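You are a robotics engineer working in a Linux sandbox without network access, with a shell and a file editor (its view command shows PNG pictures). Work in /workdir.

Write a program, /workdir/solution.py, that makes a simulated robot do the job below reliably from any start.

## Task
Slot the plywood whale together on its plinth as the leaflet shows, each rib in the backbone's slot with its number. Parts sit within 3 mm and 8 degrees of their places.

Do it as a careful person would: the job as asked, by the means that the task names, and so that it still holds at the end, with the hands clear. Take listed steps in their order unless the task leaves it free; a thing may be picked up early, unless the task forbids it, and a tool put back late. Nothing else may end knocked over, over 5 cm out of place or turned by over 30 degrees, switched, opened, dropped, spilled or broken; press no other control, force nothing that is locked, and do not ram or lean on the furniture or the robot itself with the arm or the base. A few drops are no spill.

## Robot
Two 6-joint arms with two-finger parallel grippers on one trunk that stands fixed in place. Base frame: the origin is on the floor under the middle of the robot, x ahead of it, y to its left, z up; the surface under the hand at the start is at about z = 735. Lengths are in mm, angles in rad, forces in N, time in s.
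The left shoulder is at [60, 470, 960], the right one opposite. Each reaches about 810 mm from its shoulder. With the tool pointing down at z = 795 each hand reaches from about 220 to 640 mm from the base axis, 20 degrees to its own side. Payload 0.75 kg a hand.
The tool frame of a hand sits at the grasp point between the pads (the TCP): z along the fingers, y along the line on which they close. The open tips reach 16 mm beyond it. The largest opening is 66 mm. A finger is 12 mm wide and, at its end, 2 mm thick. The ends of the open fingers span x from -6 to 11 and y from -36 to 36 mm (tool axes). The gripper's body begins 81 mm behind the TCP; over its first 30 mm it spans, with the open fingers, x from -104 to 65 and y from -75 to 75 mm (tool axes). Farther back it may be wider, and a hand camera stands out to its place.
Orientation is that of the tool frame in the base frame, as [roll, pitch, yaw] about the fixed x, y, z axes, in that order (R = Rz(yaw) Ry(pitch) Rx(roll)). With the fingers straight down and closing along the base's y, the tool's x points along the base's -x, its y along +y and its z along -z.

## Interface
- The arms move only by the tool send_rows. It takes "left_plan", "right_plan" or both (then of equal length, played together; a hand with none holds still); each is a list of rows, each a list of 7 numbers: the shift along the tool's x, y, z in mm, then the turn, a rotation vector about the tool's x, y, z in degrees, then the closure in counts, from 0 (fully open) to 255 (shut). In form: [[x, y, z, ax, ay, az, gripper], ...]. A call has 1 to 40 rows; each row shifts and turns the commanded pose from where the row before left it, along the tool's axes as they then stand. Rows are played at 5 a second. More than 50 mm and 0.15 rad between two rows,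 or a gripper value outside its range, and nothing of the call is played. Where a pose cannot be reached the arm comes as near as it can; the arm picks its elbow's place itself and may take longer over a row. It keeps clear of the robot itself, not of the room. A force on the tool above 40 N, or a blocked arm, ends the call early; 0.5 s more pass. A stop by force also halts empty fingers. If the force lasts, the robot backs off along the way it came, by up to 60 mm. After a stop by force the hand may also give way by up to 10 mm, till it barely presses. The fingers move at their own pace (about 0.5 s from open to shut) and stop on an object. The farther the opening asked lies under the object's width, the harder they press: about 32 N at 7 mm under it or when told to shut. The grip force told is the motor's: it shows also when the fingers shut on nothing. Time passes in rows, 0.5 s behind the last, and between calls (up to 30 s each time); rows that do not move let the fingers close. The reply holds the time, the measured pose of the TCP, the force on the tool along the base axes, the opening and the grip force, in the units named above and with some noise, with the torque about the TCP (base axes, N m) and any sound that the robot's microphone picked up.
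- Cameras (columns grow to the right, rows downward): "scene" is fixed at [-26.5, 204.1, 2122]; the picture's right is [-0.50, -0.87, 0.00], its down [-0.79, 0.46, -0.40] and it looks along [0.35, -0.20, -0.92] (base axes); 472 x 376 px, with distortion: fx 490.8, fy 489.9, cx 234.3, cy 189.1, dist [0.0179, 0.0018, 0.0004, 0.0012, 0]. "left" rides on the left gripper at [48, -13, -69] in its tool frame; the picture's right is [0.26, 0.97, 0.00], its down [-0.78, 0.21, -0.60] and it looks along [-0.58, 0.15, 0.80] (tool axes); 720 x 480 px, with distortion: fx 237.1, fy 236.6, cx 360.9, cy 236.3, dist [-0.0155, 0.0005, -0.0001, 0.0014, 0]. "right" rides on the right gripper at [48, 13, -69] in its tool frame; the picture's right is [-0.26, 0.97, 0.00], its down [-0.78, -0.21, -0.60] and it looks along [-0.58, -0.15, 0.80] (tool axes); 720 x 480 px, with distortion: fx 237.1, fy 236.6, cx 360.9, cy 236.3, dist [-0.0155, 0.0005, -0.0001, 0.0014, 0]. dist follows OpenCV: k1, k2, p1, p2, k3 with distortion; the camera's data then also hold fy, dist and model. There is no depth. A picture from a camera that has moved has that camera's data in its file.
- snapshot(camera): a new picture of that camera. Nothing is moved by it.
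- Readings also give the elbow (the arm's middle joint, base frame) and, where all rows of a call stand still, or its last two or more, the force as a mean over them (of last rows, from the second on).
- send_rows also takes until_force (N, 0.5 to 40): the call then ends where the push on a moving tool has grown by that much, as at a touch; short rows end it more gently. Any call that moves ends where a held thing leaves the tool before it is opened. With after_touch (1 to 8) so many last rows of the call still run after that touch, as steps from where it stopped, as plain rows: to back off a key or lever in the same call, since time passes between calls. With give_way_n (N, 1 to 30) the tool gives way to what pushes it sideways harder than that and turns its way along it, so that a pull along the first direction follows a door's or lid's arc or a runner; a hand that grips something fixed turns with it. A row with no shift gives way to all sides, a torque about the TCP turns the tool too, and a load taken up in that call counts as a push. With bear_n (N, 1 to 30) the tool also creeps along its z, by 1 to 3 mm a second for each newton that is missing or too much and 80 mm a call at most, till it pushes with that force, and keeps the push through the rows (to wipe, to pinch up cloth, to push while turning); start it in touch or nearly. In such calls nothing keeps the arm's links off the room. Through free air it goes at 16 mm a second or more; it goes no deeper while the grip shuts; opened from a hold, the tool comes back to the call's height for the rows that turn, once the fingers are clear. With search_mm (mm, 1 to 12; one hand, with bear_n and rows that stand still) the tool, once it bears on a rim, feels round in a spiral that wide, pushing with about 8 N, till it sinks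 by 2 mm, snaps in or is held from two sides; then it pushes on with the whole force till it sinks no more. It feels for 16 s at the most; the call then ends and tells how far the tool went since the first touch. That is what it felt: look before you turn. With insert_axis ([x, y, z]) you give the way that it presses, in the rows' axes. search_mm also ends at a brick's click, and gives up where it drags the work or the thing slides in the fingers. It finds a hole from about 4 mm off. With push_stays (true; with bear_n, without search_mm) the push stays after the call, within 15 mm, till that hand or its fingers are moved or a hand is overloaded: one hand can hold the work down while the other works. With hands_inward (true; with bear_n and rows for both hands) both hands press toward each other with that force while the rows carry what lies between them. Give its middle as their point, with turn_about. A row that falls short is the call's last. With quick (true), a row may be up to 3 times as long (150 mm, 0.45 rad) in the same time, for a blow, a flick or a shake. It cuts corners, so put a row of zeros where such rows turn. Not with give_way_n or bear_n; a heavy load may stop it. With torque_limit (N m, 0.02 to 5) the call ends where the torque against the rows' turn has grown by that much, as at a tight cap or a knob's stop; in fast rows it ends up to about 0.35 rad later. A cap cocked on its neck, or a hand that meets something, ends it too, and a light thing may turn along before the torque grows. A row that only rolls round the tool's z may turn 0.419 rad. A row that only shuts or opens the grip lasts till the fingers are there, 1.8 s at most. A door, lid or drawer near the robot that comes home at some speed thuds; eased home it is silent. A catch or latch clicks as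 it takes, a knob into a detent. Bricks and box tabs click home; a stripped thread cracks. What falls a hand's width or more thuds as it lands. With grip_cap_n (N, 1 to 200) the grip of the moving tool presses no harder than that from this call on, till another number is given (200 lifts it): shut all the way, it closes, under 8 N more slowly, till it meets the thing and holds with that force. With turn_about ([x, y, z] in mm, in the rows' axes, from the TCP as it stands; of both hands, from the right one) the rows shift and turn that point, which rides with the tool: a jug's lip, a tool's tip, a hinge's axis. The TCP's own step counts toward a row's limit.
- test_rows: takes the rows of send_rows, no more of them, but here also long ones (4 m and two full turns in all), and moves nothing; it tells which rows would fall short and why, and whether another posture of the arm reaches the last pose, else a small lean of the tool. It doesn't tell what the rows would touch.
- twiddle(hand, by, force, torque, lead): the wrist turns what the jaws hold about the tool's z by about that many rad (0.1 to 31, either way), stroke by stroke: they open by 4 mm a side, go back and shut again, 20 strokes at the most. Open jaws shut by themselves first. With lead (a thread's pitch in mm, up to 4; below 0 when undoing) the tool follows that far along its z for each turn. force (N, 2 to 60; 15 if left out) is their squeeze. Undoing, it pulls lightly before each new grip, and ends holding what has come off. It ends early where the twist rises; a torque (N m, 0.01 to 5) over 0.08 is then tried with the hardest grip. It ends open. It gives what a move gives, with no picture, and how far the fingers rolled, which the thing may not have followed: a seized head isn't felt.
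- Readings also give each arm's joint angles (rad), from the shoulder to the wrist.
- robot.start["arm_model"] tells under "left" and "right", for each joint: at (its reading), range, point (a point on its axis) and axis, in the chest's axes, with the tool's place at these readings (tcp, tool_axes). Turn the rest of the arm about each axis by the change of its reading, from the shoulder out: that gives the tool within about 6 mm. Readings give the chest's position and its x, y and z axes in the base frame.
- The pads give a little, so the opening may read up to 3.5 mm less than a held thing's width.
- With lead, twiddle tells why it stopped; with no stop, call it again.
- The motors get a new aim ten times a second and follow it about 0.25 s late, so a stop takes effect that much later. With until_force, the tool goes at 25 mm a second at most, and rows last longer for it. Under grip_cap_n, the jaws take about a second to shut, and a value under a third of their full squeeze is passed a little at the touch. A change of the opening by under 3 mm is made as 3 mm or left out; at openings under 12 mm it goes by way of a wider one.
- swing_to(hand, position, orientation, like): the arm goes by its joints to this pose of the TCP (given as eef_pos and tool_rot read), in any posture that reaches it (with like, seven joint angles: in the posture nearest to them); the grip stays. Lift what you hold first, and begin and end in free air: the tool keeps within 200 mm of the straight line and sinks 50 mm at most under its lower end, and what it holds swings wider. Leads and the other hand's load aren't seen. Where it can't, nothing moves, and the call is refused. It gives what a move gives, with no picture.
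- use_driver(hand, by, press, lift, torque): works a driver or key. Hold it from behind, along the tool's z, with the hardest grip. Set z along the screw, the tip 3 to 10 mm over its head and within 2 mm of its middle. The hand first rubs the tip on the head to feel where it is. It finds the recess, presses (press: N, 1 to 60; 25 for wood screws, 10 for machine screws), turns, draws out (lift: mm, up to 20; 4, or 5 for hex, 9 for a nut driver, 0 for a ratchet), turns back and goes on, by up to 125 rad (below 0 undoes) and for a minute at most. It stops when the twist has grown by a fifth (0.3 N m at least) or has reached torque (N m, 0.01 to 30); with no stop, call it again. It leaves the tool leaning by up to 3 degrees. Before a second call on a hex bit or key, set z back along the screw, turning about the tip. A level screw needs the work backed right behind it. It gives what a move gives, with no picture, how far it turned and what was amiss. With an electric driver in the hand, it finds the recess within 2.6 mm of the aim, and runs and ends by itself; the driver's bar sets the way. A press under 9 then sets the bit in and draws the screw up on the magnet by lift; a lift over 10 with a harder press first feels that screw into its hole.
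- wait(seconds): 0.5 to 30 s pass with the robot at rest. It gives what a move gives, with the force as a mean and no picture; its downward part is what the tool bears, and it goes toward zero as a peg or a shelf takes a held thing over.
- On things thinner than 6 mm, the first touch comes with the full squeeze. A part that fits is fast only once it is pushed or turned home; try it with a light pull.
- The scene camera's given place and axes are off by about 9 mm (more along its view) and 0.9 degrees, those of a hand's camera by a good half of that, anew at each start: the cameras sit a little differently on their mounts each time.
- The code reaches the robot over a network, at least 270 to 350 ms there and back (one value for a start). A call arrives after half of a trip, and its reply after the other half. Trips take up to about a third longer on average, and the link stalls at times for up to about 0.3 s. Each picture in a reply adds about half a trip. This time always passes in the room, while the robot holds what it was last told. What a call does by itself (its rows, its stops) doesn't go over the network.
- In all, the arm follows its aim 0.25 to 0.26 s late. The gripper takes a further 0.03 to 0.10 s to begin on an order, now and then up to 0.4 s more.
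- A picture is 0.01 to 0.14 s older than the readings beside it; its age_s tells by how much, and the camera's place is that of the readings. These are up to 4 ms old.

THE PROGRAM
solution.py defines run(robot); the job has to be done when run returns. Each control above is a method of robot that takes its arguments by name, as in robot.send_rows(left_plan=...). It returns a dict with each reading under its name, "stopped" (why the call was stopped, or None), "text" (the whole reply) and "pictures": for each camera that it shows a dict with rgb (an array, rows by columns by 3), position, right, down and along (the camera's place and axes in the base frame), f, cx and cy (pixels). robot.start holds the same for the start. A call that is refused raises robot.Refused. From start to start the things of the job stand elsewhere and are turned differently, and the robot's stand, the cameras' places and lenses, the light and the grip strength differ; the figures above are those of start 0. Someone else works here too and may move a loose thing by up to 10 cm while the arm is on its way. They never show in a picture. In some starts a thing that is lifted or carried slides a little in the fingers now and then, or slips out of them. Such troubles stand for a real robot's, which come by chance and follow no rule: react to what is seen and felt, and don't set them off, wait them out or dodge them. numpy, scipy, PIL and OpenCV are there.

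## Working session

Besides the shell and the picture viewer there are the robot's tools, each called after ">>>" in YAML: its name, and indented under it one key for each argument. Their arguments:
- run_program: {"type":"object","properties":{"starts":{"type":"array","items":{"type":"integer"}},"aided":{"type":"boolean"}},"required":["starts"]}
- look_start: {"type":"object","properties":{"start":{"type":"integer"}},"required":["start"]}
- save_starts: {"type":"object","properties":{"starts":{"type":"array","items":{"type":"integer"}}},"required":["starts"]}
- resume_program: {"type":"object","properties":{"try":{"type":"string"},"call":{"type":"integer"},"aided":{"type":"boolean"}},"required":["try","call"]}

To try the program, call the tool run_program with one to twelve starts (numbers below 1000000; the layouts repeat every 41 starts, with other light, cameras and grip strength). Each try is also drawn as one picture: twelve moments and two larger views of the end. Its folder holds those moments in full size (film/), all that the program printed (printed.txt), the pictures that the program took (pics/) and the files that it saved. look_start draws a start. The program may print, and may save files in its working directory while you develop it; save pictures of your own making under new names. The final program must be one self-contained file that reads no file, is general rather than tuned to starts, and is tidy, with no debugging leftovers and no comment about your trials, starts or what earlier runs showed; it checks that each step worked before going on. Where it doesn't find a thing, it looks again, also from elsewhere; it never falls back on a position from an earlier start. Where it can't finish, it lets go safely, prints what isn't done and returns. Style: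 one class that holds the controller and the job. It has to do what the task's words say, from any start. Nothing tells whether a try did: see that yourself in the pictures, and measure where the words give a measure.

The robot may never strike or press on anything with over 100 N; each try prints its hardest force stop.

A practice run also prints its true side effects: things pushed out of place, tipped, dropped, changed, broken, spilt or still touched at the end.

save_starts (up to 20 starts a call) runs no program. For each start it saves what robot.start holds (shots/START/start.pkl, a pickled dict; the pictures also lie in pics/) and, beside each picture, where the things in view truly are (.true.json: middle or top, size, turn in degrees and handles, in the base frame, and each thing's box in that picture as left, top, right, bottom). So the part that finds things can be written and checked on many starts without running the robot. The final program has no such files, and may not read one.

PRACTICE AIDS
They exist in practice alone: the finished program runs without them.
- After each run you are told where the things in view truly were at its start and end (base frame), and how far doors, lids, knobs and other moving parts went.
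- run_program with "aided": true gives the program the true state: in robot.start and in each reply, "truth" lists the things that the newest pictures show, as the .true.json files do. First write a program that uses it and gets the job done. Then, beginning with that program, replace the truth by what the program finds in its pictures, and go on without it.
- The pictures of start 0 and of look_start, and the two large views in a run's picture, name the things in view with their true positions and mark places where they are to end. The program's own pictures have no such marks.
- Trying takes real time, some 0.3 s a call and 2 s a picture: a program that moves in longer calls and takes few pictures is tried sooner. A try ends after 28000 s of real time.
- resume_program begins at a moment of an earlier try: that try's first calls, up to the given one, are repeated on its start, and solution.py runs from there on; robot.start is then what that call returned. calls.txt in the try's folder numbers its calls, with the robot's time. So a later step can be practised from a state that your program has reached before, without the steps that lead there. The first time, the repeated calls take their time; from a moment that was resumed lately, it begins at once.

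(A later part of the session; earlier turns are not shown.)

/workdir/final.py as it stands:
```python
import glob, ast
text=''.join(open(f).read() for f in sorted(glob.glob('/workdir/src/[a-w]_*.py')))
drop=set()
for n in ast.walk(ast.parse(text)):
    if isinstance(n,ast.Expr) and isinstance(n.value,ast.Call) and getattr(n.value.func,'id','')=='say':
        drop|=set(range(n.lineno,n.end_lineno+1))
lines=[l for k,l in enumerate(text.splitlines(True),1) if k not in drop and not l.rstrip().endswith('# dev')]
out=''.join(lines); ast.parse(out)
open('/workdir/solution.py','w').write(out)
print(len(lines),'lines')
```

```bash
cd /workdir; cat src/b_model.py
```

```text
# ---------------------------------------------------------------- the kit, as measured (mm)

UNKNOWN, HIDDEN, BLACK, PLY, BURNT, BLUE, WHITE, CHERRY, GREY, SEA, TEAL, SKY, TABLE, INK, GLOSS = range(15)
PALETTE = np.array([(90, 90, 90), (12, 12, 12), (14, 13, 12), (175, 140, 90), (62, 40, 28), (52, 82, 120),
                    (175, 165, 152), (170, 115, 76), (116, 108, 100), (42, 68, 145), (32, 122, 112),
                    (88, 122, 168), (66, 60, 56), (30, 20, 14), (40, 38, 36)], float)
TABLE_TOP = 735.0
UPRIGHT = turn("x", 90)
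ACROSS = turn("z", 90)


def plate(outline, face, rim=BURNT, marks=()):
    """A part cut from 6 mm sheet: it stands in the x-z plane, its foot at z = 0."""
    return slab(outline, -3, 3, face, rim, marks, UPRIGHT)


def block(x0, x1, y0, y1, z0, z1, material=HIDDEN):
    return slab(box(x0, x1, y0, y1), z0, z1, material, material)


def bounding_box(shape):
    return block(*np.c_[shape.points.min(0), shape.points.max(0)].ravel())


def mouth(x, y, length, width):
    return box(x - length / 2, x + length / 2, y - width / 2, y + width / 2), INK


def notch(x, edge, end):
    """The outline of a slot with a flared mouth, from left to right."""
    throat = edge + np.sign(end - edge) * 4
    return [(x - 5.1, edge), (x - 3.15, throat), (x - 3.15, end), (x + 3.15, end), (x + 3.15, throat), (x + 5.1, edge)]


def tab(length, depth):
    return [(length / 2 - 1.5, 0), (length / 2, 2), (length / 2, depth)]


TAB_DEPTH = 14.0
RIB_SIZES = [(52, 67.2), (58, 74.4), (62, 80.2), (64, 83), (62, 81), (59.2, 77.2), (55, 72.7), (50, 67),
             (45.2, 60.5), (40, 54.1), (36, 48.5), (32, 42.9)]
RIB_SLOT_SHARE = 0.461
RIB_SLOTS = [(-148 + 24 * k, 32.4 if k > 8 else 34, 17.2 + 1.35 * max(k - 8, 0)) for k in range(12)]
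LEG_SLOTS = {"front leg": -88, "hind leg": 32}


def rib_outline(number):
    width, height = RIB_SIZES[number - 1]
    angles = np.radians([-57, -43, -28, -14, *np.linspace(0, 90, 8)])
    rise = np.where(angles < 0, -0.545, 0.53) * abs(np.sin(angles)) ** 0.84
    side = np.c_[width / 2 * np.round(np.cos(angles), 9) ** 0.84, height * np.round(0.47 + rise, 3)].tolist()
    if number == 3:
        side[1:5] = [(26.4, 13.6), (36.2, 14.3), (69, 9), (61.5, 21.8), (31.2, 40.2)]
    return mirrored(notch(0, 0, RIB_SLOT_SHARE * height)[3:] + side)


WAVE = mirrored(tab(100, TAB_DEPTH) + [(70, TAB_DEPTH)] + [
    (70 - k * 70 / 12, (25.2, 26.1, 28, 31.2, 36)[min(k % 8, 8 - k % 8)]) for k in range(13)])
NAME_PLATE = mirrored(tab(70, TAB_DEPTH) + [(48, TAB_DEPTH), (48, 30), (44, 34)])
LEG = mirrored(tab(44, TAB_DEPTH) + [(28, TAB_DEPTH), (28, 18), (15.1, 34.2), (13.2, 86)] + notch(0, 86, 72.3)[:2:-1])
SPOUT = mirrored(notch(0, 0, 14)[3:] + [(11.5, 0), (11.5, 22.6), (7.6, 34), (13, 43.3), (22.1, 39.8), (25.2, 48.2),
                                        (17.1, 57.2), (7.2, 54.4), (0, 64.2)])
FLUKE = mirrored([(0, -19.3), (8.9, -18.8), (22, -16.1), (41, -3.2), (53.9, 22), (32.1, 19.2), (13, 12.3), (0, 16.1)])
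BACKBONE = ([(-155, 0), (-158, -8.2), (-170, -16.2), (-190, -18.2), (-212, -15.2), (-229, -5.3), (-236.3, 10),
             (-238.5, 29.3), (-230.5, 48.9), (-214.7, 60)] + notch(-188.1, 62, 48)
            + [(-170, 62), (-161, 52), (-157, 36)] + [point for slot in RIB_SLOTS for point in notch(*slot)]
            + [(140, 32), (164.8, 40.2), (176, 52.1), (182.8, 52.1), (182.8, 63.5), (184.6, 66), (195.4, 66),
               (197.2, 63.5), (197.2, 52.1), (204.2, 52.1), (197.6, 39.2), (177.8, 24.7), (149, 14.5), (45, 0)]
            + notch(32, 0, 7.8)[::-1] + notch(-88, 0, 7.8)[::-1])
EYE = [(-184.6 + 4 * np.cos(a), 26 + 4 * np.sin(a)) for a in np.arange(12) * np.pi / 6]

OUTLINES = {"name plate": NAME_PLATE, "teal wave": WAVE, "blue wave": WAVE, "front leg": LEG, "hind leg": LEG,
            "backbone": BACKBONE, **{f"rib {k}": rib_outline(k) for k in range(1, 13)}, "fluke": FLUKE, "spout": SPOUT}
LOOKS = {"name plate": (GLOSS, GLOSS), "teal wave": (TEAL, TEAL), "blue wave": (SEA, SEA), "front leg": (PLY,),
         "hind leg": (PLY,), "backbone": (PLY, BURNT, [(EYE, INK)]), "spout": (WHITE,),
         "fluke": (SKY, BURNT, [mouth(0, 0, 7.8, 15.8)]),
         **{f"rib {k + 1}": ((PLY, BLUE, WHITE)[k % 3],) for k in range(12)}}
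RACKS = {"left rack": {"blue wave": (0, -135), "rib 1": (46, -81), "spout": (-46, -81), "rib 2": (46, -27),
                       "rib 6": (-46, -27), "rib 3": (0, 27), "rib 4": (46, 81), "rib 5": (-46, 81),
                       "front leg": (0, 135)},
         "right rack": {"name plate": (0, -135), "teal wave": (0, -81), "rib 10": (46, -27), "rib 12": (-46, -27),
                        "rib 11": (46, 27), "rib 9": (-46, 27), "rib 7": (46, 81), "rib 8": (-46, 81),
                        "hind leg": (0, 135)}}
RACK_DEPTH = 12.5
BRACKET = mirrored([(21.9, 5.5), (21.9, 19.2), (12.2, 35.3)])


def encloses(outline, point):
    return cv2.pointPolygonTest(outline, tuple(point), False) >= 0


def face_points(name, spacing):
    """A grid on both faces of a part."""
    outline = np.array(OUTLINES[name], "f4")
    grid = product(*[np.arange(low, high, spacing) for low, high in zip(outline.min(0), outline.max(0))])
    return np.array([(x, y, z) for x, z in grid if encloses(outline, (x, z)) for y in (-3, 3)])


def rack_mouth(name, x, y):
    points = edge_points(SHAPES[name], 0.5)
    return mouth(x, y, 2 * points[points[:, 2] < RACK_DEPTH, 0].max() + 0.5, 6.5)


SHAPES = {name: plate(outline, *LOOKS[name]) for name, outline in OUTLINES.items()}
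SHAPES.update({rack: slab(box(-92, 92, -158, 158, 8), 0, 16.3, GREY, GREY,
                          [rack_mouth(name, x, y) for name, (x, y) in slots.items()])
               for rack, slots in RACKS.items()})
SHAPES["plinth"] = slab(box(-165, 165, -63, 63, 14), 0, 20, CHERRY, BURNT,
                        [mouth(-78, 46.9, 102.5, 8.55), mouth(78, 46.9, 102.5, 8.55), mouth(60, -50, 72.5, 8.6),
                         *[mouth(x, 0, 8.6, 46.5) for x in LEG_SLOTS.values()]])
SHAPES["rest"] = joined(slab(box(-158.2, 42.2, -24.2, 24.2, 5.4), 0, 5.5, PLY, BURNT),
                        *[slab(BRACKET, -5.9, 5.9, PLY, BURNT, (), move(x) @ ACROSS @ UPRIGHT) for x in (-124, 8)])
SHAPES["block"] = block(-32, 32, -11, 11, 0, 17.6)
SHAPES["leaflet"] = slab(box(-280, 280, 0, 304), -100, 0, HIDDEN, HIDDEN, (), turn("x", 60))
SHAPES["trunk"] = block(-200, 178, -600, 600, -300, -130)
CONVEX = ("plinth", "left rack", "right rack", "leaflet", "trunk")
EDGE_POINTS = {name: edge_points(shape, 8 if name in CONVEX else 3) for name, shape in SHAPES.items()}
SKIN_POINTS = {**EDGE_POINTS, **{name: np.vstack([EDGE_POINTS[name], face_points(name, 4)]) for name in OUTLINES}}

# Where each part waits, and how deep it sits there.
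STORES = {name: (rack, move(x, y, 4), RACK_DEPTH) for rack, slots in RACKS.items() for name, (x, y) in slots.items()}
STORES["backbone"] = ("rest", move(z=21.5), 14)
STORES["fluke"] = ("block", move(z=20.6) @ turn("x", -90), 0)

# Where each part belongs, in the leaflet's order, and how far above that it meets the mouths of its slots.
SEATS = {"name plate": ("plinth", move(60, -50, 8), (12,)),
         "teal wave": ("plinth", move(78, 46.9, 8), (12,)),
         "blue wave": ("plinth", move(-78, 46.9, 8), (12,)),
         **{leg: ("plinth", move(x, 0, 8) @ ACROSS, (12,)) for leg, x in LEG_SLOTS.items()},
         "backbone": ("plinth", move(z=71.8), (22, 8)),
         **{f"rib {k + 1}": ("backbone", move(x, 0, end - RIB_SLOT_SHARE * size[1]) @ ACROSS,
                             (edge - end + RIB_SLOT_SHARE * size[1], RIB_SLOT_SHARE * size[1], edge - end))
            for k, ((x, edge, end), size) in enumerate(zip(RIB_SLOTS, RIB_SIZES))},
         "fluke": ("backbone", move(190, 0, 55.1) @ turn("z", -90) @ turn("x", -90), (14,)),
         "spout": ("backbone", move(-188.1, 0, 33.6) @ ACROSS, (28.4, 13.4))}

# Parts that would tip the backbone off its legs, and on what and where the free hand keeps it down meanwhile.
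STEADY = {**dict.fromkeys(("rib 1", "rib 2", "rib 3"), ("backbone", (32, 0, 34))),
          **dict.fromkeys(("rib 9", "rib 10", "rib 11", "rib 12", "fluke"), ("rib 4", (0, 0, RIB_SIZES[3][1]))),
          "spout": ("rib 8", (0, 0, RIB_SIZES[7][1]))}


# ---------------------------------------------------------------- the hand, in the tool's frame

def finger(side, material):
    tip = [(-2.46, 0.05, 16.5), (7.46, 0, 16), (7.46, 1.8, 16), (-2.46, 1.8, 16.5)]
    root = [(-23.1, 5.75, -40), (18.35, 6.2, -40), (18.35, 26.95, -40), (-23.1, 26.95, -40)]
    return loft(*[(np.array(ring) * (1, side, 1))[::side] for ring in (root, tip)], material, material)


def knuckle(side, reach):
    front = [(-20, 3, -22), (16, 3, -22), (16, 13 + reach / 4.5, -22), (-20, 13 + reach / 4.5, -22)]
    back = [(-30, 2, -78), (28, 2, -78), (28, reach, -78), (-30, reach, -78)]
    return loft(*[(np.array(ring) * (1, side, 1))[::side] for ring in (back, front)], HIDDEN, HIDDEN)


# A finger as it is, as it masks the hand camera's view, and as it shows there.
JAWS = {(side, kind): (finger(side, material), knuckle(side, reach)) for side in (1, -1)
        for kind, material, reach in (("solid", HIDDEN, 32), ("mask", HIDDEN, 68), ("shown", BLACK, 68))}
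PALM = [block(-32, 32, -75, 75, -120, -78), block(-106, -30, -28, 28, -158, -88),
        block(30, 66, -26, 26, -100, -58), block(-36, 36, -36, 36, -235, -120)]
PAD = move(2.5, 0, 8)


def jaws(opening, kind):
    return [(shape, move(y=side * opening / 2)) for side in (1, -1) for shape in JAWS[side, kind]]


def hand_solids(opening, kind="solid"):
    return jaws(opening, kind) + [(shape, np.eye(4)) for shape in PALM]


@lru_cache(maxsize=64)
def hand_points(opening):
    return np.vstack([apply(place, edge_points(shape, 8)) for shape, place in hand_solids(opening)])


# ---------------------------------------------------------------- ways to hold a part

def face_anchors(name):
    """Points of a part that the fingers may aim at, each with a cost."""
    if name == "backbone":
        return [((x, 8), ((x + 64) / 25) ** 2) for x in (-64, -40, -88, -16, -112, -136)]
    if "wave" in name:
        return [((x, 22), abs(x) / 50) for x in (0, -47, 47, -60, 60)]
    if name == "name plate":
        return [((x, 20), abs(x) / 50) for x in (0, -30, 30)]
    if name == "fluke":
        return [((x, 4), 1) for x in (-30, 30)]
    height = max(z for _, z in OUTLINES[name])
    return [((0, share * height), cost) for share, cost in ((0.6, 0), (0.4, 0.3))]


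def face_grasps(name):
    """Pad poses in a part's frame with a finger on each face, leaning in the part's plane; the deeper the safer."""
    outline = np.array(OUTLINES[name], "f4")
    hull = cv2.convexHull(outline) if "leg" in name or "rib" in name and name != "rib 3" else outline
    for anchor, cost in face_anchors(name):
        for lean in (0, -15, 15, -30, 30, -45, 45, -60, 60, -75, 75, -105, 105, -135, 135, -160, 160):
            back = np.array([np.sin(np.radians(lean)), np.cos(np.radians(lean))])
            edge = max(far for far in range(-20, 80) if encloses(hull, anchor + far * back))
            for depth, more in ((19, 0), (14, 0.5), (9, 1.5), (5.5, 3), (2, 5.5)):
                x, z = anchor + (edge - depth) * back
                if encloses(outline, (x, z) - 6 * back) and (name != "backbone" or x > -140):
                    yield move(x, 0, z) @ turn("y", lean) @ DOWN, 6.0, 22.0, cost + more + min(abs(lean) / 35, 3) ** 2


def edge_grasps(name):
    """Pad poses in a part's frame with a finger on each of two opposite edges, tilted out of its plane."""
    if name == "fluke":
        for tilt in (0, -20, 20, -40, 40):
            for cant in (0, -6, 6, -12, 12):
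                sin, cos = np.sin(np.radians(cant)), np.cos(np.radians(cant))
                depth = abs(17.7 * abs(sin) - 3 * cos) - 5.5
                pad = move(z=-1.6) @ turn("x", -90 - cant) @ turn("y", tilt) @ move(z=depth)
                yield pad, 35.4 * cos + 6 * abs(sin), 12.0, (tilt / 35) ** 2 + (cant / 8) ** 2
        return
    if name == "backbone":
        for x in (-52, -76, -28, -100, -4, -124):
            for tilt in (-25, 25, -36, 36, -45, 45, -54, 54, -63, 63):
                pad = move(x, 0, 25.5) @ turn("x", tilt) @ move(z=8.3) @ ACROSS @ DOWN
                yield pad, 41.7, 2.2, 5.5 + ((x + 64) / 25) ** 2 + (tilt / 45) ** 2
        return
    if "leg" in name:
        holds = [(0, 76, 27.1, 14, 4), (0, 68, 27.4, 14, 3)]
    elif "rib" in name and name != "rib 3":
        width, height = RIB_SIZES[int(name[4:]) - 1]
        holds = [(0, 0.47 * height + up, width, min(12, 66 - width), 5 + abs(up - 1) / 3) for up in (1, 4, -6)]
    else:
        holds = []
    for x, z, width, slack, cost in holds:
        for tilt in (0, -12, 12, -24, 24, -36, 36, -50, 50, -70, 70):
            yield move(x, 0, z) @ turn("x", tilt) @ ACROSS @ DOWN, width, slack, cost + (tilt / 35) ** 2


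def narrows(name):
    """Where a part that lies flat is taken across: a point, the direction in degrees, and the width there."""
    if "rib" in name:
        width, height = RIB_SIZES[int(name[4:]) - 1]
        return [(0, 47 if name == "rib 3" else 0.47 * height, 0, width)]
    return {"plate": [(x, 17, 90, 34) for x in (0, -22, 22)],
            "wave": [(0, 18, 90, 36), (-23.3, 13, 90, 26), (23.3, 13, 90, 26)],
            "leg": [(0, 45, 0, 29.6), (0, 76, 0, 27.2)],
            "backbone": [(x, 17, 90, 34) for x in (-64, -40, -16, -112)],
            "fluke": [(0, -1.6, 90, 35.4)],
            "spout": [(0, 16, 0, 23), (0, 31, 0, 19.5)]}[name.split()[-1]]


def flat_grasps(name):
    """Pad poses in a part's frame with the fingertips beside two edges, down at the face that it lies on."""
    for (x, z, across, width), face, tilt in product(narrows(name), (-90, 90), (0, -20, 20, -35, 35)):
        back = 8.3 + (5 * abs(np.sin(np.radians(tilt))) - 2.7) / np.cos(np.radians(tilt))
        pad = move(x, 0, z) @ turn("y", across) @ turn("x", face) @ ACROSS @ turn("y", tilt) @ move(z=-back)
        yield pad, width, min(14, 66 - width), 14 + (tilt / 20) ** 2


def grasps_of(name, *kinds):
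    """Each way to hold a part: the tool's pose in its frame, the width held, the room to open beyond that,
    and whether the fingers must come and go along their own length."""
    for kind in kinds:
        axial = kind is flat_grasps or kind is edge_grasps and name in ("backbone", "fluke")
        for (pad, width, slack, cost), flip in product(kind(name), (0, 180)):
            tool = pad @ turn("z", flip) @ inv(PAD)
            if all(gap(shape, apply(inv(tool @ place), EDGE_POINTS[name])) > -0.3
                   for shape, place in hand_solids(width + 2)):
                yield Record(tool=tool, width=width, slack=slack, cost=cost, axial=axial)
```

```bash
cd /workdir; cat src/d_core.py; cat src/y_drop.py; cat rc.py; cat src/x_log.py
```

```text
# ---------------------------------------------------------------- the controller and the job

HANDS = ("left", "right")
SIDE = {"left": 1, "right": -1}
OTHER = {"left": "right", "right": "left"}
GRIP_COUNTS = ((0, 8.0, 18.9, 34.9, 49.9, 65.9), (255, 225, 180, 120, 60, 0))
UP = np.array([0.0, 0.0, 1.0])
HAND_OVER_COST = 8.0
MOST_ATTEMPTS = 6
EASY_REACH = 480.0

# What stands on the table: about where (seen from the plinth), how far from there along its own x and y (mm),
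# and how much turned (degrees).
STATIONS = {"plinth": (None, (200, 150), 25), "rest": ((0, 150), (140, 90), 20), "block": ((35, -195), (180, 120), 40),
            "left rack": ((-380, 40), (120, 170), 40), "right rack": ((360, 50), (120, 170), 40)}

# Where to look for a part that is lost.
TABLE_SPOTS = sorted(product((300, 440, 580), range(-560, 561, 160)), key=lambda spot: abs(spot[1]) + spot[0])


class Trouble(Exception):
    """A step did not work out."""


# A picture that shows too little for a fit is as much a setback as a step that fails.
SETBACKS = (Trouble, ValueError, cv2.error)


class WhaleBuilder:
    """Keeps one estimate of where the hands, the cameras and all the things truly are, and builds by it.

    Each of them is a node with a place in its parent's frame. All their errors share one
    covariance, and every picture narrows it.
    """

    def __init__(self, robot):
        self.robot = robot
        self.nodes, self.arms, self.covariance = {}, {}, np.zeros((0, 0))
        self.grasps = {name: list(grasps_of(name, face_grasps, edge_grasps)) for name in SEATS}
        self.flat_grasps = {name: list(grasps_of(name, flat_grasps)) for name in SEATS}
        self.missing, self.pulls_left = set(), 3
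        start = robot.start
        chest = pose(start["chest position"], np.transpose(start["chest axes"]))
        for hand in HANDS:
            reading = self.reading_in(start, hand)
            arm = self.arms[hand] = arm_geometry(start["arm_model"][hand], chest)
            arm.command, arm.reading, arm.grip, arm.grasp, arm.way_out = reading, reading, 0, None, None
            arm.habits, arm.doubt = np.r_[np.zeros(6), FRICTION], np.diag(np.r_[np.full(6, 0.015), FRICTION / 6] ** 2)
            self.add_node(hand, None, reading, ARM_ERRORS)
            arm.mount = inv(reading) @ make_view(start["pictures"][hand]).pose
            self.add_node(hand + " camera", hand, arm.mount, spread((4, 4, 10), 0.5))
        self.add_node("scene camera", None, make_view(start["pictures"]["scene"]).pose, spread((9, 9, 15), 0.9))
        self.add_node("trunk", None, chest, np.zeros(6))
        self.take_readings(start)

    # ------------------------------------------------------------ where things are

    def add_node(self, name, parent, place, sigma):
        first = len(self.covariance)
        self.covariance = block_diag(self.covariance, np.diag(sigma ** 2))
        self.nodes[name] = Record(parent=parent, place=place, basis=np.eye(6),
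                                  errors=np.zeros(len(sigma)), span=slice(first, first + len(sigma)))

    def where(self, name):
        node = self.nodes[name]
        return self.where(node.parent) @ node.place if node.parent else node.place

    def frontal(self, name):
        """The frame of a thing on the table, turned half round where its y would point at the robot."""
        return self.where(name) @ turn("z", 180 if self.where(name)[0, 1] < 0 else 0)

    def slopes(self, name):
        """How a node twists, in the base frame, with each of the errors."""
        node = self.nodes[name]
        slopes = self.slopes(node.parent) if node.parent else np.zeros((6, len(self.covariance)))
        slopes[:, node.span] += adjoint(self.where(name)) @ node.basis
        return slopes

    def family(self, name):
        """A node and all that rides on it."""
        return [name] + [member for child, node in self.nodes.items() if node.parent == name
                         for member in self.family(child)]

    def correct(self, errors):
        for node in self.nodes.values():
            node.errors = node.errors + errors[node.span]
            node.place = node.place @ twist(node.basis @ errors[node.span])
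        for hand, arm in self.arms.items():
            self.nodes[hand].place = self.tool_for(hand, arm.reading)

    def loosen(self, name, sigma, about=np.eye(4)):
        """Allows that a node has twisted by about sigma, about a frame given in its own."""
        first, root = self.nodes[name].span.start, adjoint(about) * sigma
        self.covariance[first:first + 6, first:first + 6] += root @ root.T

    def attach(self, name, parent, place, sigma, about=np.eye(4)):
        if name not in self.nodes:
            self.add_node(name, parent, place, np.zeros(6))
        node = self.nodes[name]
        node.parent, node.place = parent, place
        self.covariance[node.span] = self.covariance[:, node.span] = 0
        self.loosen(name, sigma, about)

    def remember(self):
        return self.covariance.copy(), {name: Record(**vars(node)) for name, node in self.nodes.items()}

    def recall(self, memory):
        self.covariance = memory[0].copy()
        self.nodes = {name: Record(**vars(node)) for name, node in memory[1].items()}

    @staticmethod
    def reading_in(reply, hand):
        return pose(reply[hand + "_eef_pos"], Rotation.from_euler("xyz", reply[hand + "_tool_rot"]).as_matrix())

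    def take_readings(self, reply):
        for hand, arm in self.arms.items():
            reading, node = self.reading_in(reply, hand), self.nodes[hand]
            self.loosen(hand, spread(0.5, 0.2) * np.sqrt(min(apart(arm.reading, reading) / 150, 1)))
            arm.reading, arm.opening = reading, reply[hand + "_opening"]
            node.place, node.basis = true_tool(arm, reading, node.errors)

    def tool_for(self, hand, reading):
        return true_tool(self.arms[hand], reading, self.nodes[hand].errors)[0]

    def reading_for(self, hand, tool):
        """What the arm reads when its tool is truly at this pose."""
        reading = tool
        for _ in range(3):
            reading = reading @ inv(self.tool_for(hand, reading)) @ tool
        return reading

    # ------------------------------------------------------------ looking

    def picture(self, camera):
        view = make_view(self.robot.snapshot(camera=camera)["pictures"][camera])
        view.eye, view.opening = camera + " camera", {hand: arm.opening for hand, arm in self.arms.items()}
        return view

    def bodies(self, view, wanted):
        """All that may show in a view, as (name of its node, mesh, pose)."""
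        bodies = [(name, SHAPES[name], self.where(name)) for name in self.nodes if name in SHAPES and name != "leaflet"]
        for hand, opening in view.opening.items():
            own = view.eye in self.family(hand)
            solids = jaws(opening, "shown" if hand in wanted else "mask") if own else hand_solids(opening, "mask")
            bodies += [(hand, shape, self.where(hand) @ place) for shape, place in solids]
        return bodies

    def register(self, view, wanted):
        """Corrects the estimate by the edges of the wanted things; tells how many of each one's were met."""
        def relative(name, place):
            return adjoint(inv(place)) @ (self.slopes(name) - self.slopes(view.eye))

        scale = np.array([1, 1, 1, 60, 60, 60])[:, None]
        seen = np.vstack([scale * relative(name, self.where(name)) for name in wanted])
        variances, directions = np.linalg.eigh(seen @ self.covariance @ seen.T)
        free = variances > 0.02 ** 2
        gain = self.covariance @ seen.T @ directions[:, free] / np.sqrt(variances[free])
        state, reach = np.zeros(free.sum()), 60
        while True:
            bodies, eye = self.bodies(view, wanted), inv(self.where(view.eye))
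            chosen = [k for k, body in enumerate(bodies) if body[0] in wanted]
            samples = refine(view, [(shape, eye @ place) for _, shape, place in bodies], chosen,
                             {k: relative(bodies[k][0], bodies[k][2]) @ gain for k in chosen}, state, reach)
            self.correct(gain @ (samples.state - state))
            if samples.reach <= 3:
                break
            state, reach = samples.state, 12 if samples.reach > 20 else 6 if samples.reach > 7 else 3
        self.covariance -= gain @ (np.eye(len(state)) - np.linalg.inv(samples.info)) @ gain.T
        samples.names = np.array([body[0] for body in bodies])[samples.body]
        return samples

    def search(self, view, name, span, angles):
        """Finds a thing on the table within span of its estimate, by how it looks from above."""
        eye, start, score = self.where(view.eye), self.where(name), 0
        bodies = [(SHAPES[member], self.where(member)) for member in self.family(name)]
        points = np.vstack([apply(inv(level(start, 0)) @ place, shape.points) for shape, place in bodies])
        middle = level(start, 0) @ move(*(points[:, :2].min(0) + points[:, :2].max(0)) / 2, np.median(points[:, 2]))
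        cell = max(1.5, np.linalg.norm(middle[:3, 3] - eye[:3, 3]) / view.focal[0])
        shift = np.eye(4)
        for span, angles in ((span, angles), (15, np.arange(-6, 6.1, 1.5))):
            score, step = best_match(view, eye, [(shape, shift @ place) for shape, place in bodies],
                                     shift @ middle, span, angles, cell)
            shift = step @ shift
        return score, shift @ start

    def observe(self, name, eye, place, sigma):
        """Takes in that a thing looks to lie at this place on the table from this camera."""
        rows = [0, 1, 5]
        for _ in range(2):
            now = self.where(name)
            seen = (adjoint(inv(now)) @ (self.slopes(name) - self.slopes(eye)))[rows]
            gain = self.covariance @ seen.T @ np.linalg.inv(seen @ self.covariance @ seen.T + np.diag(sigma[rows] ** 2))
            relative = inv(self.where(eye)) @ place
            self.correct(gain @ untwist(inv(now) @ place)[rows])
            place = self.where(eye) @ relative
        self.covariance -= gain @ seen @ self.covariance

    # ------------------------------------------------------------ moving

    def play(self, hand, commands, opening=None, pace=30.0, still=2, free=False):
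        """Sends the commanded pose through these poses, by at most `pace` mm a row."""
        arm, poses = self.arms[hand], []
        if opening is not None:
            arm.grip = int(round(np.interp(opening, *GRIP_COUNTS)))
        last, start = arm.command, arm.reading
        for goal in commands:
            step = untwist(inv(last) @ goal)
            count = int(np.ceil(max(np.linalg.norm(step[:3]) / pace, np.linalg.norm(step[3:]) / min(0.13, pace / 100))))
            poses += [between(last, goal, (k + 1) / count) for k in range(count)]
            last = goal
        poses += [last] * still
        for first in range(0, len(poses), 40):
            rows, before = [], arm.command
            for goal in poses[first:first + 40]:
                step = untwist(inv(arm.command) @ goal)
                shift, degrees = step[:3].round(1), np.degrees(step[3:]).round(2)
                rows.append([*shift.tolist(), *degrees.tolist(), arm.grip])
                arm.command = arm.command @ twist(np.r_[shift, np.radians(degrees)])
            try:
                reply = self.robot.send_rows(**{hand + "_plan": rows})
            except self.robot.Refused as refusal:
                arm.command = before
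                raise Trouble(f"a move of the {hand} arm was refused: {refusal}") from refusal
            self.take_readings(reply)
            if reply["stopped"] or "out of reach" in reply["text"]:
                arm.command = arm.reading
                raise Trouble(f"the {hand} arm stopped short: {reply['stopped'] or 'out of reach'}")
        if free:
            learn_habits(arm, [joints_for(arm, step) for step in (start, *poses)], joints_for(arm, arm.reading))

    def steer(self, hand, focus, goal, way, free=True):
        """Takes a frame that rides on the tool to a goal near by, exactly across `way` and fairly so along it.

        The command is the one that does best over the likely cases of the soft joints.
        """
        arm, along = self.arms[hand], goal[:3, :3].T @ way
        now = joints_for(arm, arm.reading)
        wanted = joints_for(arm, raised(arm, self.reading_for(hand, goal @ inv(focus)), 0))
        weights = block_diag(np.eye(3) - 0.45 * np.outer(along, along), np.eye(3) * 70)
        levers, cases = weights @ adjoint(inv(focus)) @ joint_axes(arm, wanted), joint_cases(arm, wanted)

        def misses(push):
            return ((come_to_rest(cases, now, [now + push - arm.habits[:6]]) - wanted) @ levers.T).ravel()

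        full = wanted - now + np.sign(wanted - now) * arm.habits[6:]
        movers = np.ones(6), (0, 1, 0, 1, 1, 1), (0, 1, 1, 1, 1, 1), (1, 1, 0, 1, 1, 1), (0, 0, 0, 1, 1, 1)
        fits = [least_squares(misses, full * used, x_scale=FRICTION, ftol=1e-3, method="lm") for used in movers]
        push = min(fits, key=lambda fit: fit.cost).x
        self.play(hand, [tool_at(arm, within_limits(arm, now + push - arm.habits[:6]))], pace=15, free=free)

    def advance(self, hand, focus, goal, way, stride=4.0, free=True):
        """Takes a frame that rides on the tool along `way` to its goal, stride by stride; tells whether it got there.

        The aim never runs far ahead of the hand, so the push on an obstacle stays gentle.
        """
        def left():
            return (goal[:3, 3] - (self.where(hand) @ focus)[:3, 3]) @ way

        aim = least = left()
        idle = 0
        while idle < 3:
            aim = aim - aim / np.ceil(aim / stride) if aim > 0.01 else min(aim, 0) - 1.5 * (least > 1.2)
            aim = max(aim, left() - stride - (5 if free else 2.5))
            self.steer(hand, focus, move(*(-aim * way)) @ goal, way, free)
            if left() < 1.2:
                return True
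            idle = 0 if left() < least - 0.7 else idle + 1
            least = min(least, left())
        return False

    def trim(self, hand, focus, goal, way, within):
        """Steers again, a few times at most, while a frame that rides on the tool lies beside its goal."""
        for _ in range(3):
            if np.linalg.norm(np.cross((self.where(hand) @ focus - goal)[:3, 3], way)) < within:
                break
            self.steer(hand, focus, goal, way, False)

    def relax(self, hand):
        """Takes back what the arm presses with."""
        arm = self.arms[hand]
        self.play(hand, [tool_at(arm, within_limits(arm, joints_for(arm, arm.reading) - arm.habits[:6]))], pace=10)

    def back_off(self, hand, careful, farther=45):
        """Draws the hand out of its work, in small strides for the first stretch."""
        arm, start = self.arms[hand], self.where(hand)
        way, arm.way_out = arm.way_out, None
        self.relax(hand)
        self.advance(hand, PAD, move(*(careful * way)) @ start @ PAD, way, 6, False)
        self.steer(hand, PAD, raised(arm, move(*((careful + farther) * way)) @ start, 0) @ PAD, way)

    def margin(self, hand, tool):
        return reach_margin(self.arms[hand], self.reading_for(hand, tool))

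    def obstacles(self, hand, ignore=()):
        """What a hand may run into: points all over the things, and the big convex things."""
        names = [name for name in self.nodes if name in SHAPES and name not in [*ignore, *self.family(hand)]]
        points = [apply(self.where(name), SKIN_POINTS[name]) for name in names]
        other = OTHER[hand]
        if other not in ignore:
            points.append(apply(self.where(other), hand_points(self.arms[other].opening)))
        return np.vstack(points), [(SHAPES[name], self.where(name)) for name in names if name in CONVEX]

    def load(self, hand):
        """The hand's solids, and boxes round what it holds."""
        return hand_solids(self.arms[hand].opening) + [(bounding_box(SHAPES[name]), self.nodes[name].place)
                                                       for name in self.family(hand) if name in SHAPES]

    @staticmethod
    def clearance(solids, tool, obstacles):
        """How far solids that ride on the tool stay from the table and the obstacles."""
        points, convex = obstacles
        points = apply(inv(tool), points)
        own = np.vstack([apply(place, shape.points) for shape, place in solids])
        points = points[((points > own.min(0) - 40) & (points < own.max(0) + 40)).all(1)]
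        corners = apply(tool, own)
        return min(40, corners[:, 2].min() - TABLE_TOP,
                   *[gap(shape, apply(inv(place), points)) for shape, place in solids],
                   *[gap(shape, apply(inv(place), corners)) for shape, place in convex])

    def route(self, hand, tool):
        """A way to a pose through free air: up, over with all joints turning evenly, and down; or None.

        Where a long load has no room to swing, the way bows toward the robot.
        """
        arm, solids, obstacles = self.arms[hand], self.load(hand), self.obstacles(hand)
        carried = np.vstack([np.zeros((0, 3)),
                             *[apply(self.nodes[name].place, EDGE_POINTS[name]) for name in self.held_by(hand)]])
        ends = arm.command, self.reading_for(hand, tool)
        routes = []
        for bow, height in product((0, 70, 140), (0, 30, 60, 100, 150, 220)):
            top = min(end[2, 3] for end in ends) + height
            first, last = [within_limits(arm, joints_for(arm, raised(arm, end, max(top - end[2, 3], 0))))
                           for end in ends]
            over = [move(-bow * np.sin(np.pi * share)) @ tool_at(arm, first + share * (last - first))
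                    for share in np.linspace(0, 1, int(abs(last - first).max() / 0.08) + 6)]
            path = [ends[0], between(ends[0], over[0], 0.5), *over, between(over[-1], ends[1], 0.5), ends[1]]
            room = min(min(self.clearance(solids, self.tool_for(hand, step), obstacles), link_room(arm, step, carried))
                       + max(0, 25 - min(apart(step, end) for end in ends) / 2) for step in path)
            routes.append((room - bow / 20, path))
            if room > 30:
                break
        room, path = best_of(routes)
        self.route_info = len(routes), round(room)  # dev
        return path if room >= 15 else None

    def travel(self, hand, tool, opening=None):
        path = self.route(hand, tool)
        if path is None:
            raise Trouble(f"the {hand} hand finds no free way")
        self.play(hand, path, opening, 40, free=True)

    def calibrate_fingers(self, hand):
        """Finds how the camera sits by the fingers' outline against the room."""
        self.travel(hand, facing((450, SIDE[hand] * 400, 1130), 0, pitch=50))
        views, fits = [], []
        for opening in (19, 40, 66):
            self.play(hand, [], opening, still=5)
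            views.append(self.picture(hand))
        before = self.remember()
        for along, order in product((-20, -10, 0, 10, 20), (views[::-1], views)):
            self.attach(hand + " camera", hand, self.arms[hand].mount @ move(z=along), spread(4, 0.5))
            fits.append((np.mean([share_met(self.register(view, [hand]).hit) for view in order]), self.remember()))
            self.recall(before)
        share, memory = best_of(fits)
        say('fingers', hand, np.round([fit[0] for fit in fits], 2))
        if share < 0.75:
            raise Trouble(f"the {hand} camera does not show its fingers as it should")
        self.recall(memory)

import zlib
_Dev = Dev
class Dev(_Dev):
    rng = None; drop = None; EXTRA = True
    def setup(self):
        if self.rng is None:
            self.rng = np.random.default_rng(zlib.crc32(self.robot.start["pictures"]["left"]["rgb"].tobytes()))
            self.victims = {n for k, n in enumerate(SEATS) if self.rng.random() < (0.5 if k < 3 else 0.3 if k < 6 else 0.22)}; say('victims', self.victims)
            self.given_up, self.tries = set(), Counter()
    def release(self, hand):
        r = self.robot.send_rows(**{hand + '_plan': [[0] * 6 + [max(self.arms[hand].grip - 60, 0) if self.arms[hand].grasp.width < 7 else 0]] * 4 + [[0] * 6 + [255]] * 3})
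        self.take_readings(r); self.lost = self.held_by(hand)[0]
        say('!! DROPPED', self.lost, self.where(self.lost)[:3, 3], 'opening', self.arms[hand].opening)
        raise Trouble('dropped on purpose')
    def pick(self, hand, name, grasp):
        self.setup(); super().pick(hand, name, grasp)
        if name in self.victims:
            self.victims.discard(name)
            if self.rng.random() < 0.6: self.release(hand)
            self.drop = hand
    def play(self, hand, commands, *a, **k):
        if self.drop == hand and len(commands) > 3:
            self.drop = None
            super().play(hand, commands[:max(2, int(self.rng.uniform(0.1, 0.8) * len(commands)))], *a, **k)
            self.release(hand)
        return super().play(hand, commands, *a, **k)
    def find_part(self, name):
        if getattr(self, 'lost', None) == name and self.EXTRA:
            self.lost = None; spot = apply(self.where(name), SHAPES[name].points.mean(0))[:2]; hand = HANDS[int(spot[1] < 0)]; ns = []
            for yaw, pitch in ((0, 10), (-75, 10), (-35, 35)):
                if self.viewing_pose(hand, (*spot, TABLE_TOP + 60), 150, yaw, pitch, 30) is None: continue
                self.view_from(hand, (*spot, TABLE_TOP + 60), 150, yaw, pitch, 30); v = self.picture(hand)
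                self.register(v, [t for s in STATIONS for t in self.family(s) if t not in self.missing]); self.dump(v); ns.append(v.n)
            truth = [t for t in self.robot.snapshot(camera=hand).get('truth', []) if np.linalg.norm(np.array(t.get('centre', (0, 0, 0)))[:2] - spot) < 200 and (t.get('tilt') or t['centre'][2] < 755) and 'plinth' not in t['name']]
            say('CASE', repr(name), ns, [(t['name'], t['centre'], t.get('yaw'), t.get('tilt')) for t in truth])
        super().find_part(name)
        say('FOUND', name, self.nodes[name].parent, deg(self.where(name)), 'tilt', np.degrees(np.arcsin(abs(self.where(name)[2, 1]))).round())
    def install(self, name):
        self.setup(); self.tries[name] += 1
        if self.tries[name] > 4 and name not in ('front leg', 'hind leg', 'backbone'):
            self.given_up.add(name); say('!! GIVEN UP', name); print('GIVEN UP', name); return
        super().install(name)
    def undone(self):
        return [n for n in super().undone() if n not in getattr(self, 'given_up', ())]
    def plan(self, name):
        if name == 'backbone' and self.where('plinth')[0, 1] < 0 and self.nodes[name].parent == 'rest':
            self.victims.discard(name)
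            self.grasps[name] = [g for g in self.grasps[name] if g.width > 7 and abs(g.tool[1, 2]) > 0.55]
        return super().plan(name)
import builtins
def print(*a, **k):
    if k or not str(a[0]).startswith('Trying'): builtins.print(*a, **k)
"""python rc.py RUN NAME N...: recognise offline"""
from vw import *
def restore(run,n):
    v=LV(run,n); k=n
    while not hasattr(LV(run,k),'before'): k-=1
    u=LV(run,k); b=WhaleBuilder.__new__(WhaleBuilder); b.arms=u.before[1]; b.recall(u.before[0]); b.missing=set()
    if k!=n:
        for h,arm in b.arms.items():
            arm.reading=b.reading_for(h,v.where[h]); nd=b.nodes[h]; nd.place,nd.basis=true_tool(arm,arm.reading,nd.errors); b.loosen(h,spread(.7,.3)); arm.opening=v.opening[h]
        for m,nd in b.nodes.items():
            if m in SHAPES and nd.parent in HANDS and apart(b.where(m),v.where[m])>10: nd.parent=None
        for m,nd in b.nodes.items():
            if m in SHAPES: nd.place=inv(v.where[nd.parent])@v.where[m] if nd.parent else v.where[m]
    return b,v
if __name__=='__main__':
    name=sys.argv[2]; ims=[]
    for n in sys.argv[3:]:
        b,v=restore(sys.argv[1],int(n)); p=b.where(name); b.missing.add(name)
        ok=b.recognise(v,name,p[:2,3]); print(n,ok,b.nodes[name].parent,deg(b.where(name)))
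        v.where={k:b.where(k) for k in b.nodes}; ims.append(over(v))
    save('w',tile(ims,2))


import pickle, os, re, traceback
np.set_printoptions(precision=2, suppress=True, linewidth=250)
def say(*a): print(*a, file=open('log.txt', 'a'))
def deg(p): t = untwist(p); return np.r_[t[:3], np.degrees(t[3:])]
class Dev(WhaleBuilder):
    n = 0
    def picture(self, camera, tag=''):
        v = super().picture(camera); v.n = self.n; self.n += 1; v.tag = tag; self.last_view = v
        self.dump(v); return v
    def dump(self, v):
        d = dict(vars(v)); d['rgb'] = cv2.imencode('.png', v.rgb.astype('u1'))[1]
        d['where'] = {n: self.where(n) for n in self.nodes}; pass
        pickle.dump(d, open(f'view_{v.n:03d}.pkl', 'wb'))
    def register(self, view, wanted):
        view.before = getattr(view, 'before', None) or (self.remember(), {h: Record(**vars(a)) for h, a in self.arms.items()}, list(wanted))
        before = {n: inv(self.where(view.eye)) @ self.where(n) for n in wanted}
        s = super().register(view, wanted)
        say('  reg', view.n, view.eye, ' '.join(f'{n.replace(" ", "")}:{s.hit[s.names == n].sum()}/{(s.names == n).sum()}' for n in wanted if (s.names == n).any()),
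            'moved', deg(inv(before[wanted[0]]) @ inv(self.where(view.eye)) @ self.where(wanted[0])))
        return s
    def look(self, *a, **k):
        try: return super().look(*a, **k)
        finally: self.dump(self.last_view)
    def steer(self, hand, focus, goal, way, free=True):
        super().steer(hand, focus, goal, way, free)
        e = self.where(hand) @ focus
        print(hand, int(free), *way.round(1), *(e - goal)[:3, 3].round(2), *np.degrees(rotvec(e @ inv(goal))).round(2), file=open('steer.txt', 'a'))
    def take_readings(self, reply):
        self.reply = reply; super().take_readings(reply)
    def play(self, hand, commands, *a, **k):
        try: super().play(hand, commands, *a, **k)
        finally:
            r = self.reply; arm = self.arms[hand]
            say(hand[0], 't', r['t'], 'at', np.round(self.where(hand)[:3, 3], 1), 'lag', np.round(1000 * (joints_for(arm, arm.reading) - joints_for(arm, arm.command))).astype(int),
                'sag', np.round(1000 * arm.habits[:6]).astype(int), 'F', r[hand + '_wrist_force'], 'op', arm.opening, r['stopped'] or '', [l[:200] for l in r['text'].split('\n') if not re.match('(t:|left_|right_|left joints allow|right joints allow|chest|stops so|hardest|stopped|truth)', l)] or '')
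def _trace(name):
    def f(self, *a, **k):
        say(' >', name, *[x for x in a if isinstance(x, (str, int, float)) and not isinstance(x, bool)])
        try: return getattr(WhaleBuilder, name)(self, *a, **k)
        except Trouble as e:
            if not getattr(e, 'said', 0): say('!! TROUBLE in', name, type(e).__name__, e); e.said = 1
            raise
    setattr(Dev, name, f)
for _n in 'advance back_off travel grip let_go pick hand_over steady set_in install draw_in_plinth clear_hands survey_again locate find_part put_down inspect'.split(): _trace(_n)
def run(robot):
    b = Dev(robot)
    try: b.build()
    except Exception as e:
        say(traceback.format_exc()); print('EXC', repr(e))
        for c in ('scene', 'left', 'right'): b.picture(c)
    b.finish()
```

```bash
cd /workdir; python final.py; grep -E "DROPPED|CASE|FOUND|TROUBLE|GIVEN" runs/045_start{54,56,59,60}/log.txt | grep -v "dropped on purpose" | sed 's/runs.045_//; s/.log.txt//' | cut -c1-200; cat vw.py; cat src/a_geom.py | grep -E "^def |^[A-Z_]+ =|^class |^import|^from"
```

```text
1980 lines
start54:!! DROPPED teal wave [ 363.91 -396.62  849.74] opening 0.0
start54:CASE 'teal wave' [45, 46, 47] []
start54:FOUND teal wave None [ 363.88 -397.04  751.23    0.14   -0.41  -96.19] tilt 0.0
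start54:!! DROPPED rib 2 [509.08 226.4  809.67] opening 0.0
start54:CASE 'rib 2' [137, 138, 139] []
start54:FOUND rib 2 left rack [506.78 225.89 738.87  -0.45   1.07 -90.14] tilt 1.0
start54:!! DROPPED rib 8 [ 470.69 -197.4   881.6 ] opening 0.0
start54:CASE 'rib 8' [243, 244, 245] [('blue rib', [464.0, -299.0, 775.0], -88.0, 94)]
start54:!! TROUBLE in find_part Trouble the rib 8 is not to be found
start54:!! TROUBLE in find_part Trouble the rib 8 is not to be found
start54:!! TROUBLE in find_part Trouble the rib 8 is not to be found
start54:!! GIVEN UP rib 8
start54:!! DROPPED rib 10 [ 412.26 -448.81  812.65] opening 0.0
start54:CASE 'rib 10' [332, 333, 334] [('blue rib', [459.0, -292.0, 772.0], 88.0, 42), ('beige rib', [370.0, -457.0, 754.0], -88.0, 90)]
start54:FOUND rib 10 None [ 392.88 -455.93  755.74  -67.63  -71.06   71.63] tilt 90.0
start54:!! TROUBLE in steady Trouble the rib 8 is not where it was
start54:!! TROUBLE in steady Trouble the rib 8 is not where it was
start54:!! TROUBLE in steady Trouble the rib 8 is not where it was
start54:!! TROUBLE in steady Trouble the rib 8 is not where it was
start54:!! GIVEN UP spout
start56:!! DROPPED hind leg [ 674.99 -297.73  807.1 ] opening 0.0
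start56:CASE 'hind leg' [84, 85, 86] [('plywood leg', [611.0, -290.0, 754.0], -95.0, 90)]
start56:FOUND hind leg None [ 654.95 -295.4   755.35  -71.43  -64.94   65.98] tilt 89.0
start56:!! TROUBLE in install Trouble no hand can bring the hind leg to its seat
start56:FOUND hind leg None [ 655.34 -294.29  755.42  -70.93  -65.21   66.19] tilt 89.0
start56:!! TROUBLE in install Trouble no hand can bring the hind leg to its seat
start56:FOUND hind leg None [ 655.62 -293.71  755.4   -71.21  -65.26   66.01] tilt 89.0
start56:!! TROUBLE in install Trouble no hand can bring the hind leg to its seat
start56:FOUND hind leg None [ 655.68 -293.46  755.55  -71.2   -65.3    66.02] tilt 89.0
start56:!! TROUBLE in install Trouble no hand can bring the hind leg to its seat
start56:FOUND hind leg None [ 656.15 -293.02  755.51  -71.31  -65.38   66.21] tilt 89.0
start56:!! TROUBLE in install Trouble no hand can bring the hind leg to its seat
start59:!! DROPPED name plate [ 421.08 -137.63  830.72] opening 0.0
start59:CASE 'name plate' [31, 32, 33] []
start59:FOUND name plate None [ 421.08 -137.62  754.44    0.11    0.62  -90.39] tilt 0.0
start59:!! DROPPED teal wave [ 412.09 -355.64  811.39] opening 0.0
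start59:CASE 'teal wave' [55, 56, 57] [('teal wave', [391.0, -358.0, 754.0], -106.0, 90)]
start59:!! TROUBLE in find_part Trouble the teal wave is not to be found
start59:!! TROUBLE in find_part Trouble the teal wave is not to be found
start59:!! TROUBLE in find_part Trouble the teal wave is not to be found
start59:!! GIVEN UP teal wave
start59:!! DROPPED blue wave [409.3  261.85 864.64] opening 0.0
start59:CASE 'blue wave' [173, 174, 175] []
start59:FOUND blue wave None [325.17 371.08 744.94   0.92  -1.24 -88.64] tilt 1.0
start59:!! TROUBLE in grip Trouble the fingers have missed the blue wave
start59:FOUND blue wave None [326.5  369.6  733.43   4.14   1.05 -88.16] tilt 2.0
start59:!! TROUBLE in grip Trouble the fingers have missed the blue wave
start59:FOUND blue wave None [337.28 330.83 740.79  12.83 -14.61 -88.23] tilt 18.0
start59:!! TROUBLE in grip Trouble the fingers do not get to the blue wave
start59:!! GIVEN UP blue wave
start59:!! DROPPED front leg [609.63 356.57 809.67] opening 0.0
start59:CASE 'front leg' [215, 216, 217] [('plywood leg', [596.0, 350.0, 788.0], -89.0, 23)]
start59:!! TROUBLE in find_part Trouble the front leg is not to be found
start59:!! TROUBLE in find_part Trouble the front leg is not to be found
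start59:!! TROUBLE in find_part Trouble the front leg is not to be found
start59:!! TROUBLE in find_part Trouble the front leg is not to be found
start59:FOUND front leg None [870.74 362.77 735.06 -84.62  -6.41   4.27] tilt 85.0
start59:!! TROUBLE in install Trouble no hand can bring the front leg to its seat
start60:!! DROPPED name plate [ 378.71 -392.86  810.66] opening 0.0
start60:CASE 'name plate' [33, 34, 35] [('black name plate', [282.0, -376.0, 738.0], -93.0, 90)]
start60:!! TROUBLE in find_part Trouble the name plate is not to be found
start60:!! TROUBLE in find_part Trouble the name plate is not to be found
start60:FOUND name plate right rack [ 375.61 -392.48  738.8     0.17   -0.13 -103.64] tilt 0.0
start60:!! TROUBLE in grip Trouble the fingers do not get to the name plate
start60:!! GIVEN UP name plate
start60:!! DROPPED blue wave [409.14 220.03 824.55] opening 0.0
start60:CASE 'blue wave' [113, 114, 115] []
start60:FOUND blue wave None [410.27 312.68 743.43   3.94  -0.7  -76.43] tilt 3.0
start60:!! TROUBLE in grip Trouble the blue wave is not where it was
start60:FOUND blue wave None [ 414.39  226.6   762.27  -30.69 -134.36  105.55] tilt 73.0
start60:!! TROUBLE in grip Trouble the blue wave is not where it was
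start60:FOUND blue wave None [411.2  311.91 743.6    3.44  -0.82 -76.52] tilt 3.0
start60:!! TROUBLE in grip Trouble the blue wave is not where it was
start60:!! GIVEN UP blue wave
start60:!! DROPPED rib 6 [514.42 357.6  813.23] opening 0.0
start60:CASE 'rib 6' [268, 269, 270] [('white rib', [498.0, 356.0, 784.0], -77.0, 20)]
start60:FOUND rib 6 None [510.79 357.39 751.68  17.84 -13.07 -75.5 ] tilt 21.0
start60:!! DROPPED rib 7 [ 578.05 -488.93  810.21] opening 0.0
start60:CASE 'rib 7' [295, 296, 297] [('beige rib', [553.0, -478.0, 771.0], -104.0, 54)]
start60:!! TROUBLE in find_part Trouble the rib 7 is not to be found
start60:!! TROUBLE in find_part Trouble the rib 7 is not to be found
start60:FOUND rib 7 None [ 580.78 -486.9   749.09  -47.24  -35.08   67.37] tilt 55.0
start60:!! DROPPED rib 12 [ 466.24 -177.23  921.36] opening 0.0
start60:CASE 'rib 12' [433, 434, 435] []
start60:FOUND rib 12 None [ 465.5  -243.85  738.92  -83.99  -38.67   37.42] tilt 89.0
"""python vw.py RUN N N N ... : model edges over dumped views -> v/w.png"""
from dev import *
def over(v,zoom=1,only=None,plain=False):
    eye=inv(v.where[v.eye]); names=[n for n in v.where if n in SHAPES and n not in('leaflet','trunk')]
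    bodies=[(SHAPES[n],eye@v.where[n]) for n in names]; k=len(bodies)
    for h in HANDS: bodies+=[(s,eye@v.where[h]@p) for s,p in (jaws(v.opening[h],"mask") if h in v.eye else hand_solids(v.opening[h]))]
    s=edge_samples(v,bodies,range(k),3)
    if plain: s.pixel=s.pixel[:0]
    im=draw(v,s,zoom,flip='scene' not in v.eye); cv2.putText(im,str(v.n),(6,22),0,.7,(255,255,0),2); return im
if __name__=='__main__':
    a=sys.argv[2:]; z=1
    if a[0][0]=='z': z=float(a.pop(0)[1:])
    ims=[over(LV(sys.argv[1],int(n.rstrip('p'))),z,plain=n.endswith('p')) for n in a]
    h,w=max(i.shape[0] for i in ims),max(i.shape[1] for i in ims)
    ims=[cv2.copyMakeBorder(i,0,h-i.shape[0],0,w-i.shape[1],0) for i in ims]
    save('w',tile(ims,min(len(ims),2)))
from collections import Counter
from functools import lru_cache
from heapq import heappop, heappush
from itertools import product
from types import SimpleNamespace as Record
import cv2
import numpy as np
from scipy.linalg import block_diag
from scipy.optimize import least_squares
from scipy.spatial.transform import Rotation
def best_of(entries):
def rot(vector):
def rotvec(matrix):
def pose(shift=(0, 0, 0), rotation=None):
def move(x=0.0, y=0.0, z=0.0):
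def turn(axis, degrees):
def inv(p):
def twist(six):
def untwist(p):
def adjoint(p):
def between(a, b, share):
def apart(a, b):
def apply(p, points):
def spread(shift, degrees):
def heading(p):
def level(p, z):
DOWN = turn("y", 180)
def facing(target, distance, yaw=0.0, pitch=0.0, roll=0.0):
LINK_RADIUS = 55.0
def arm_geometry(model, chest):
def joint_frames(arm, joints):
def tool_at(arm, joints):
def wrist_offset(arm, tool):
def joints_for(arm, tool):
def reach_margin(arm, tool):
def within_limits(arm, joints):
def link_room(arm, tool, points):
def raised(arm, tool, height):
def joint_axes(arm, joints):
def true_tool(arm, reading, errors):
ARM_ERRORS = np.r_[spread(1.5, 1), spread(1.5, 0.2), 0.01, 0.012, 0.012, 0.05, 0.05, 0.05, np.full(6, 0.01)]
FRICTION = np.array([0.0035, 0.015, 0.008, 0.0024, 0.0024, 0.0026])
CREEP = np.array([0.14, 0.05, 0.1, 0.1, 0.1, 0.1])
JITTER = spread(0.55, 0.11)
def even_draws(count, size):
DRAWS = even_draws(80, 18)
def joint_cases(arm, joints):
def come_to_rest(cases, joints, commands):
def learn_habits(arm, path, joints):
def mesh(points, faces, materials):
def edge_points(shape, spacing):
def gap(shape, points):
def anticlockwise(outline):
def loft(low, high, cap, rim, marks=()):
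def slab(outline, low, high, cap, rim, marks=(), frame=np.eye(4)):
def joined(*shapes):
def box(x0, x1, y0, y1, corner=0.0):
def mirrored(half):
```

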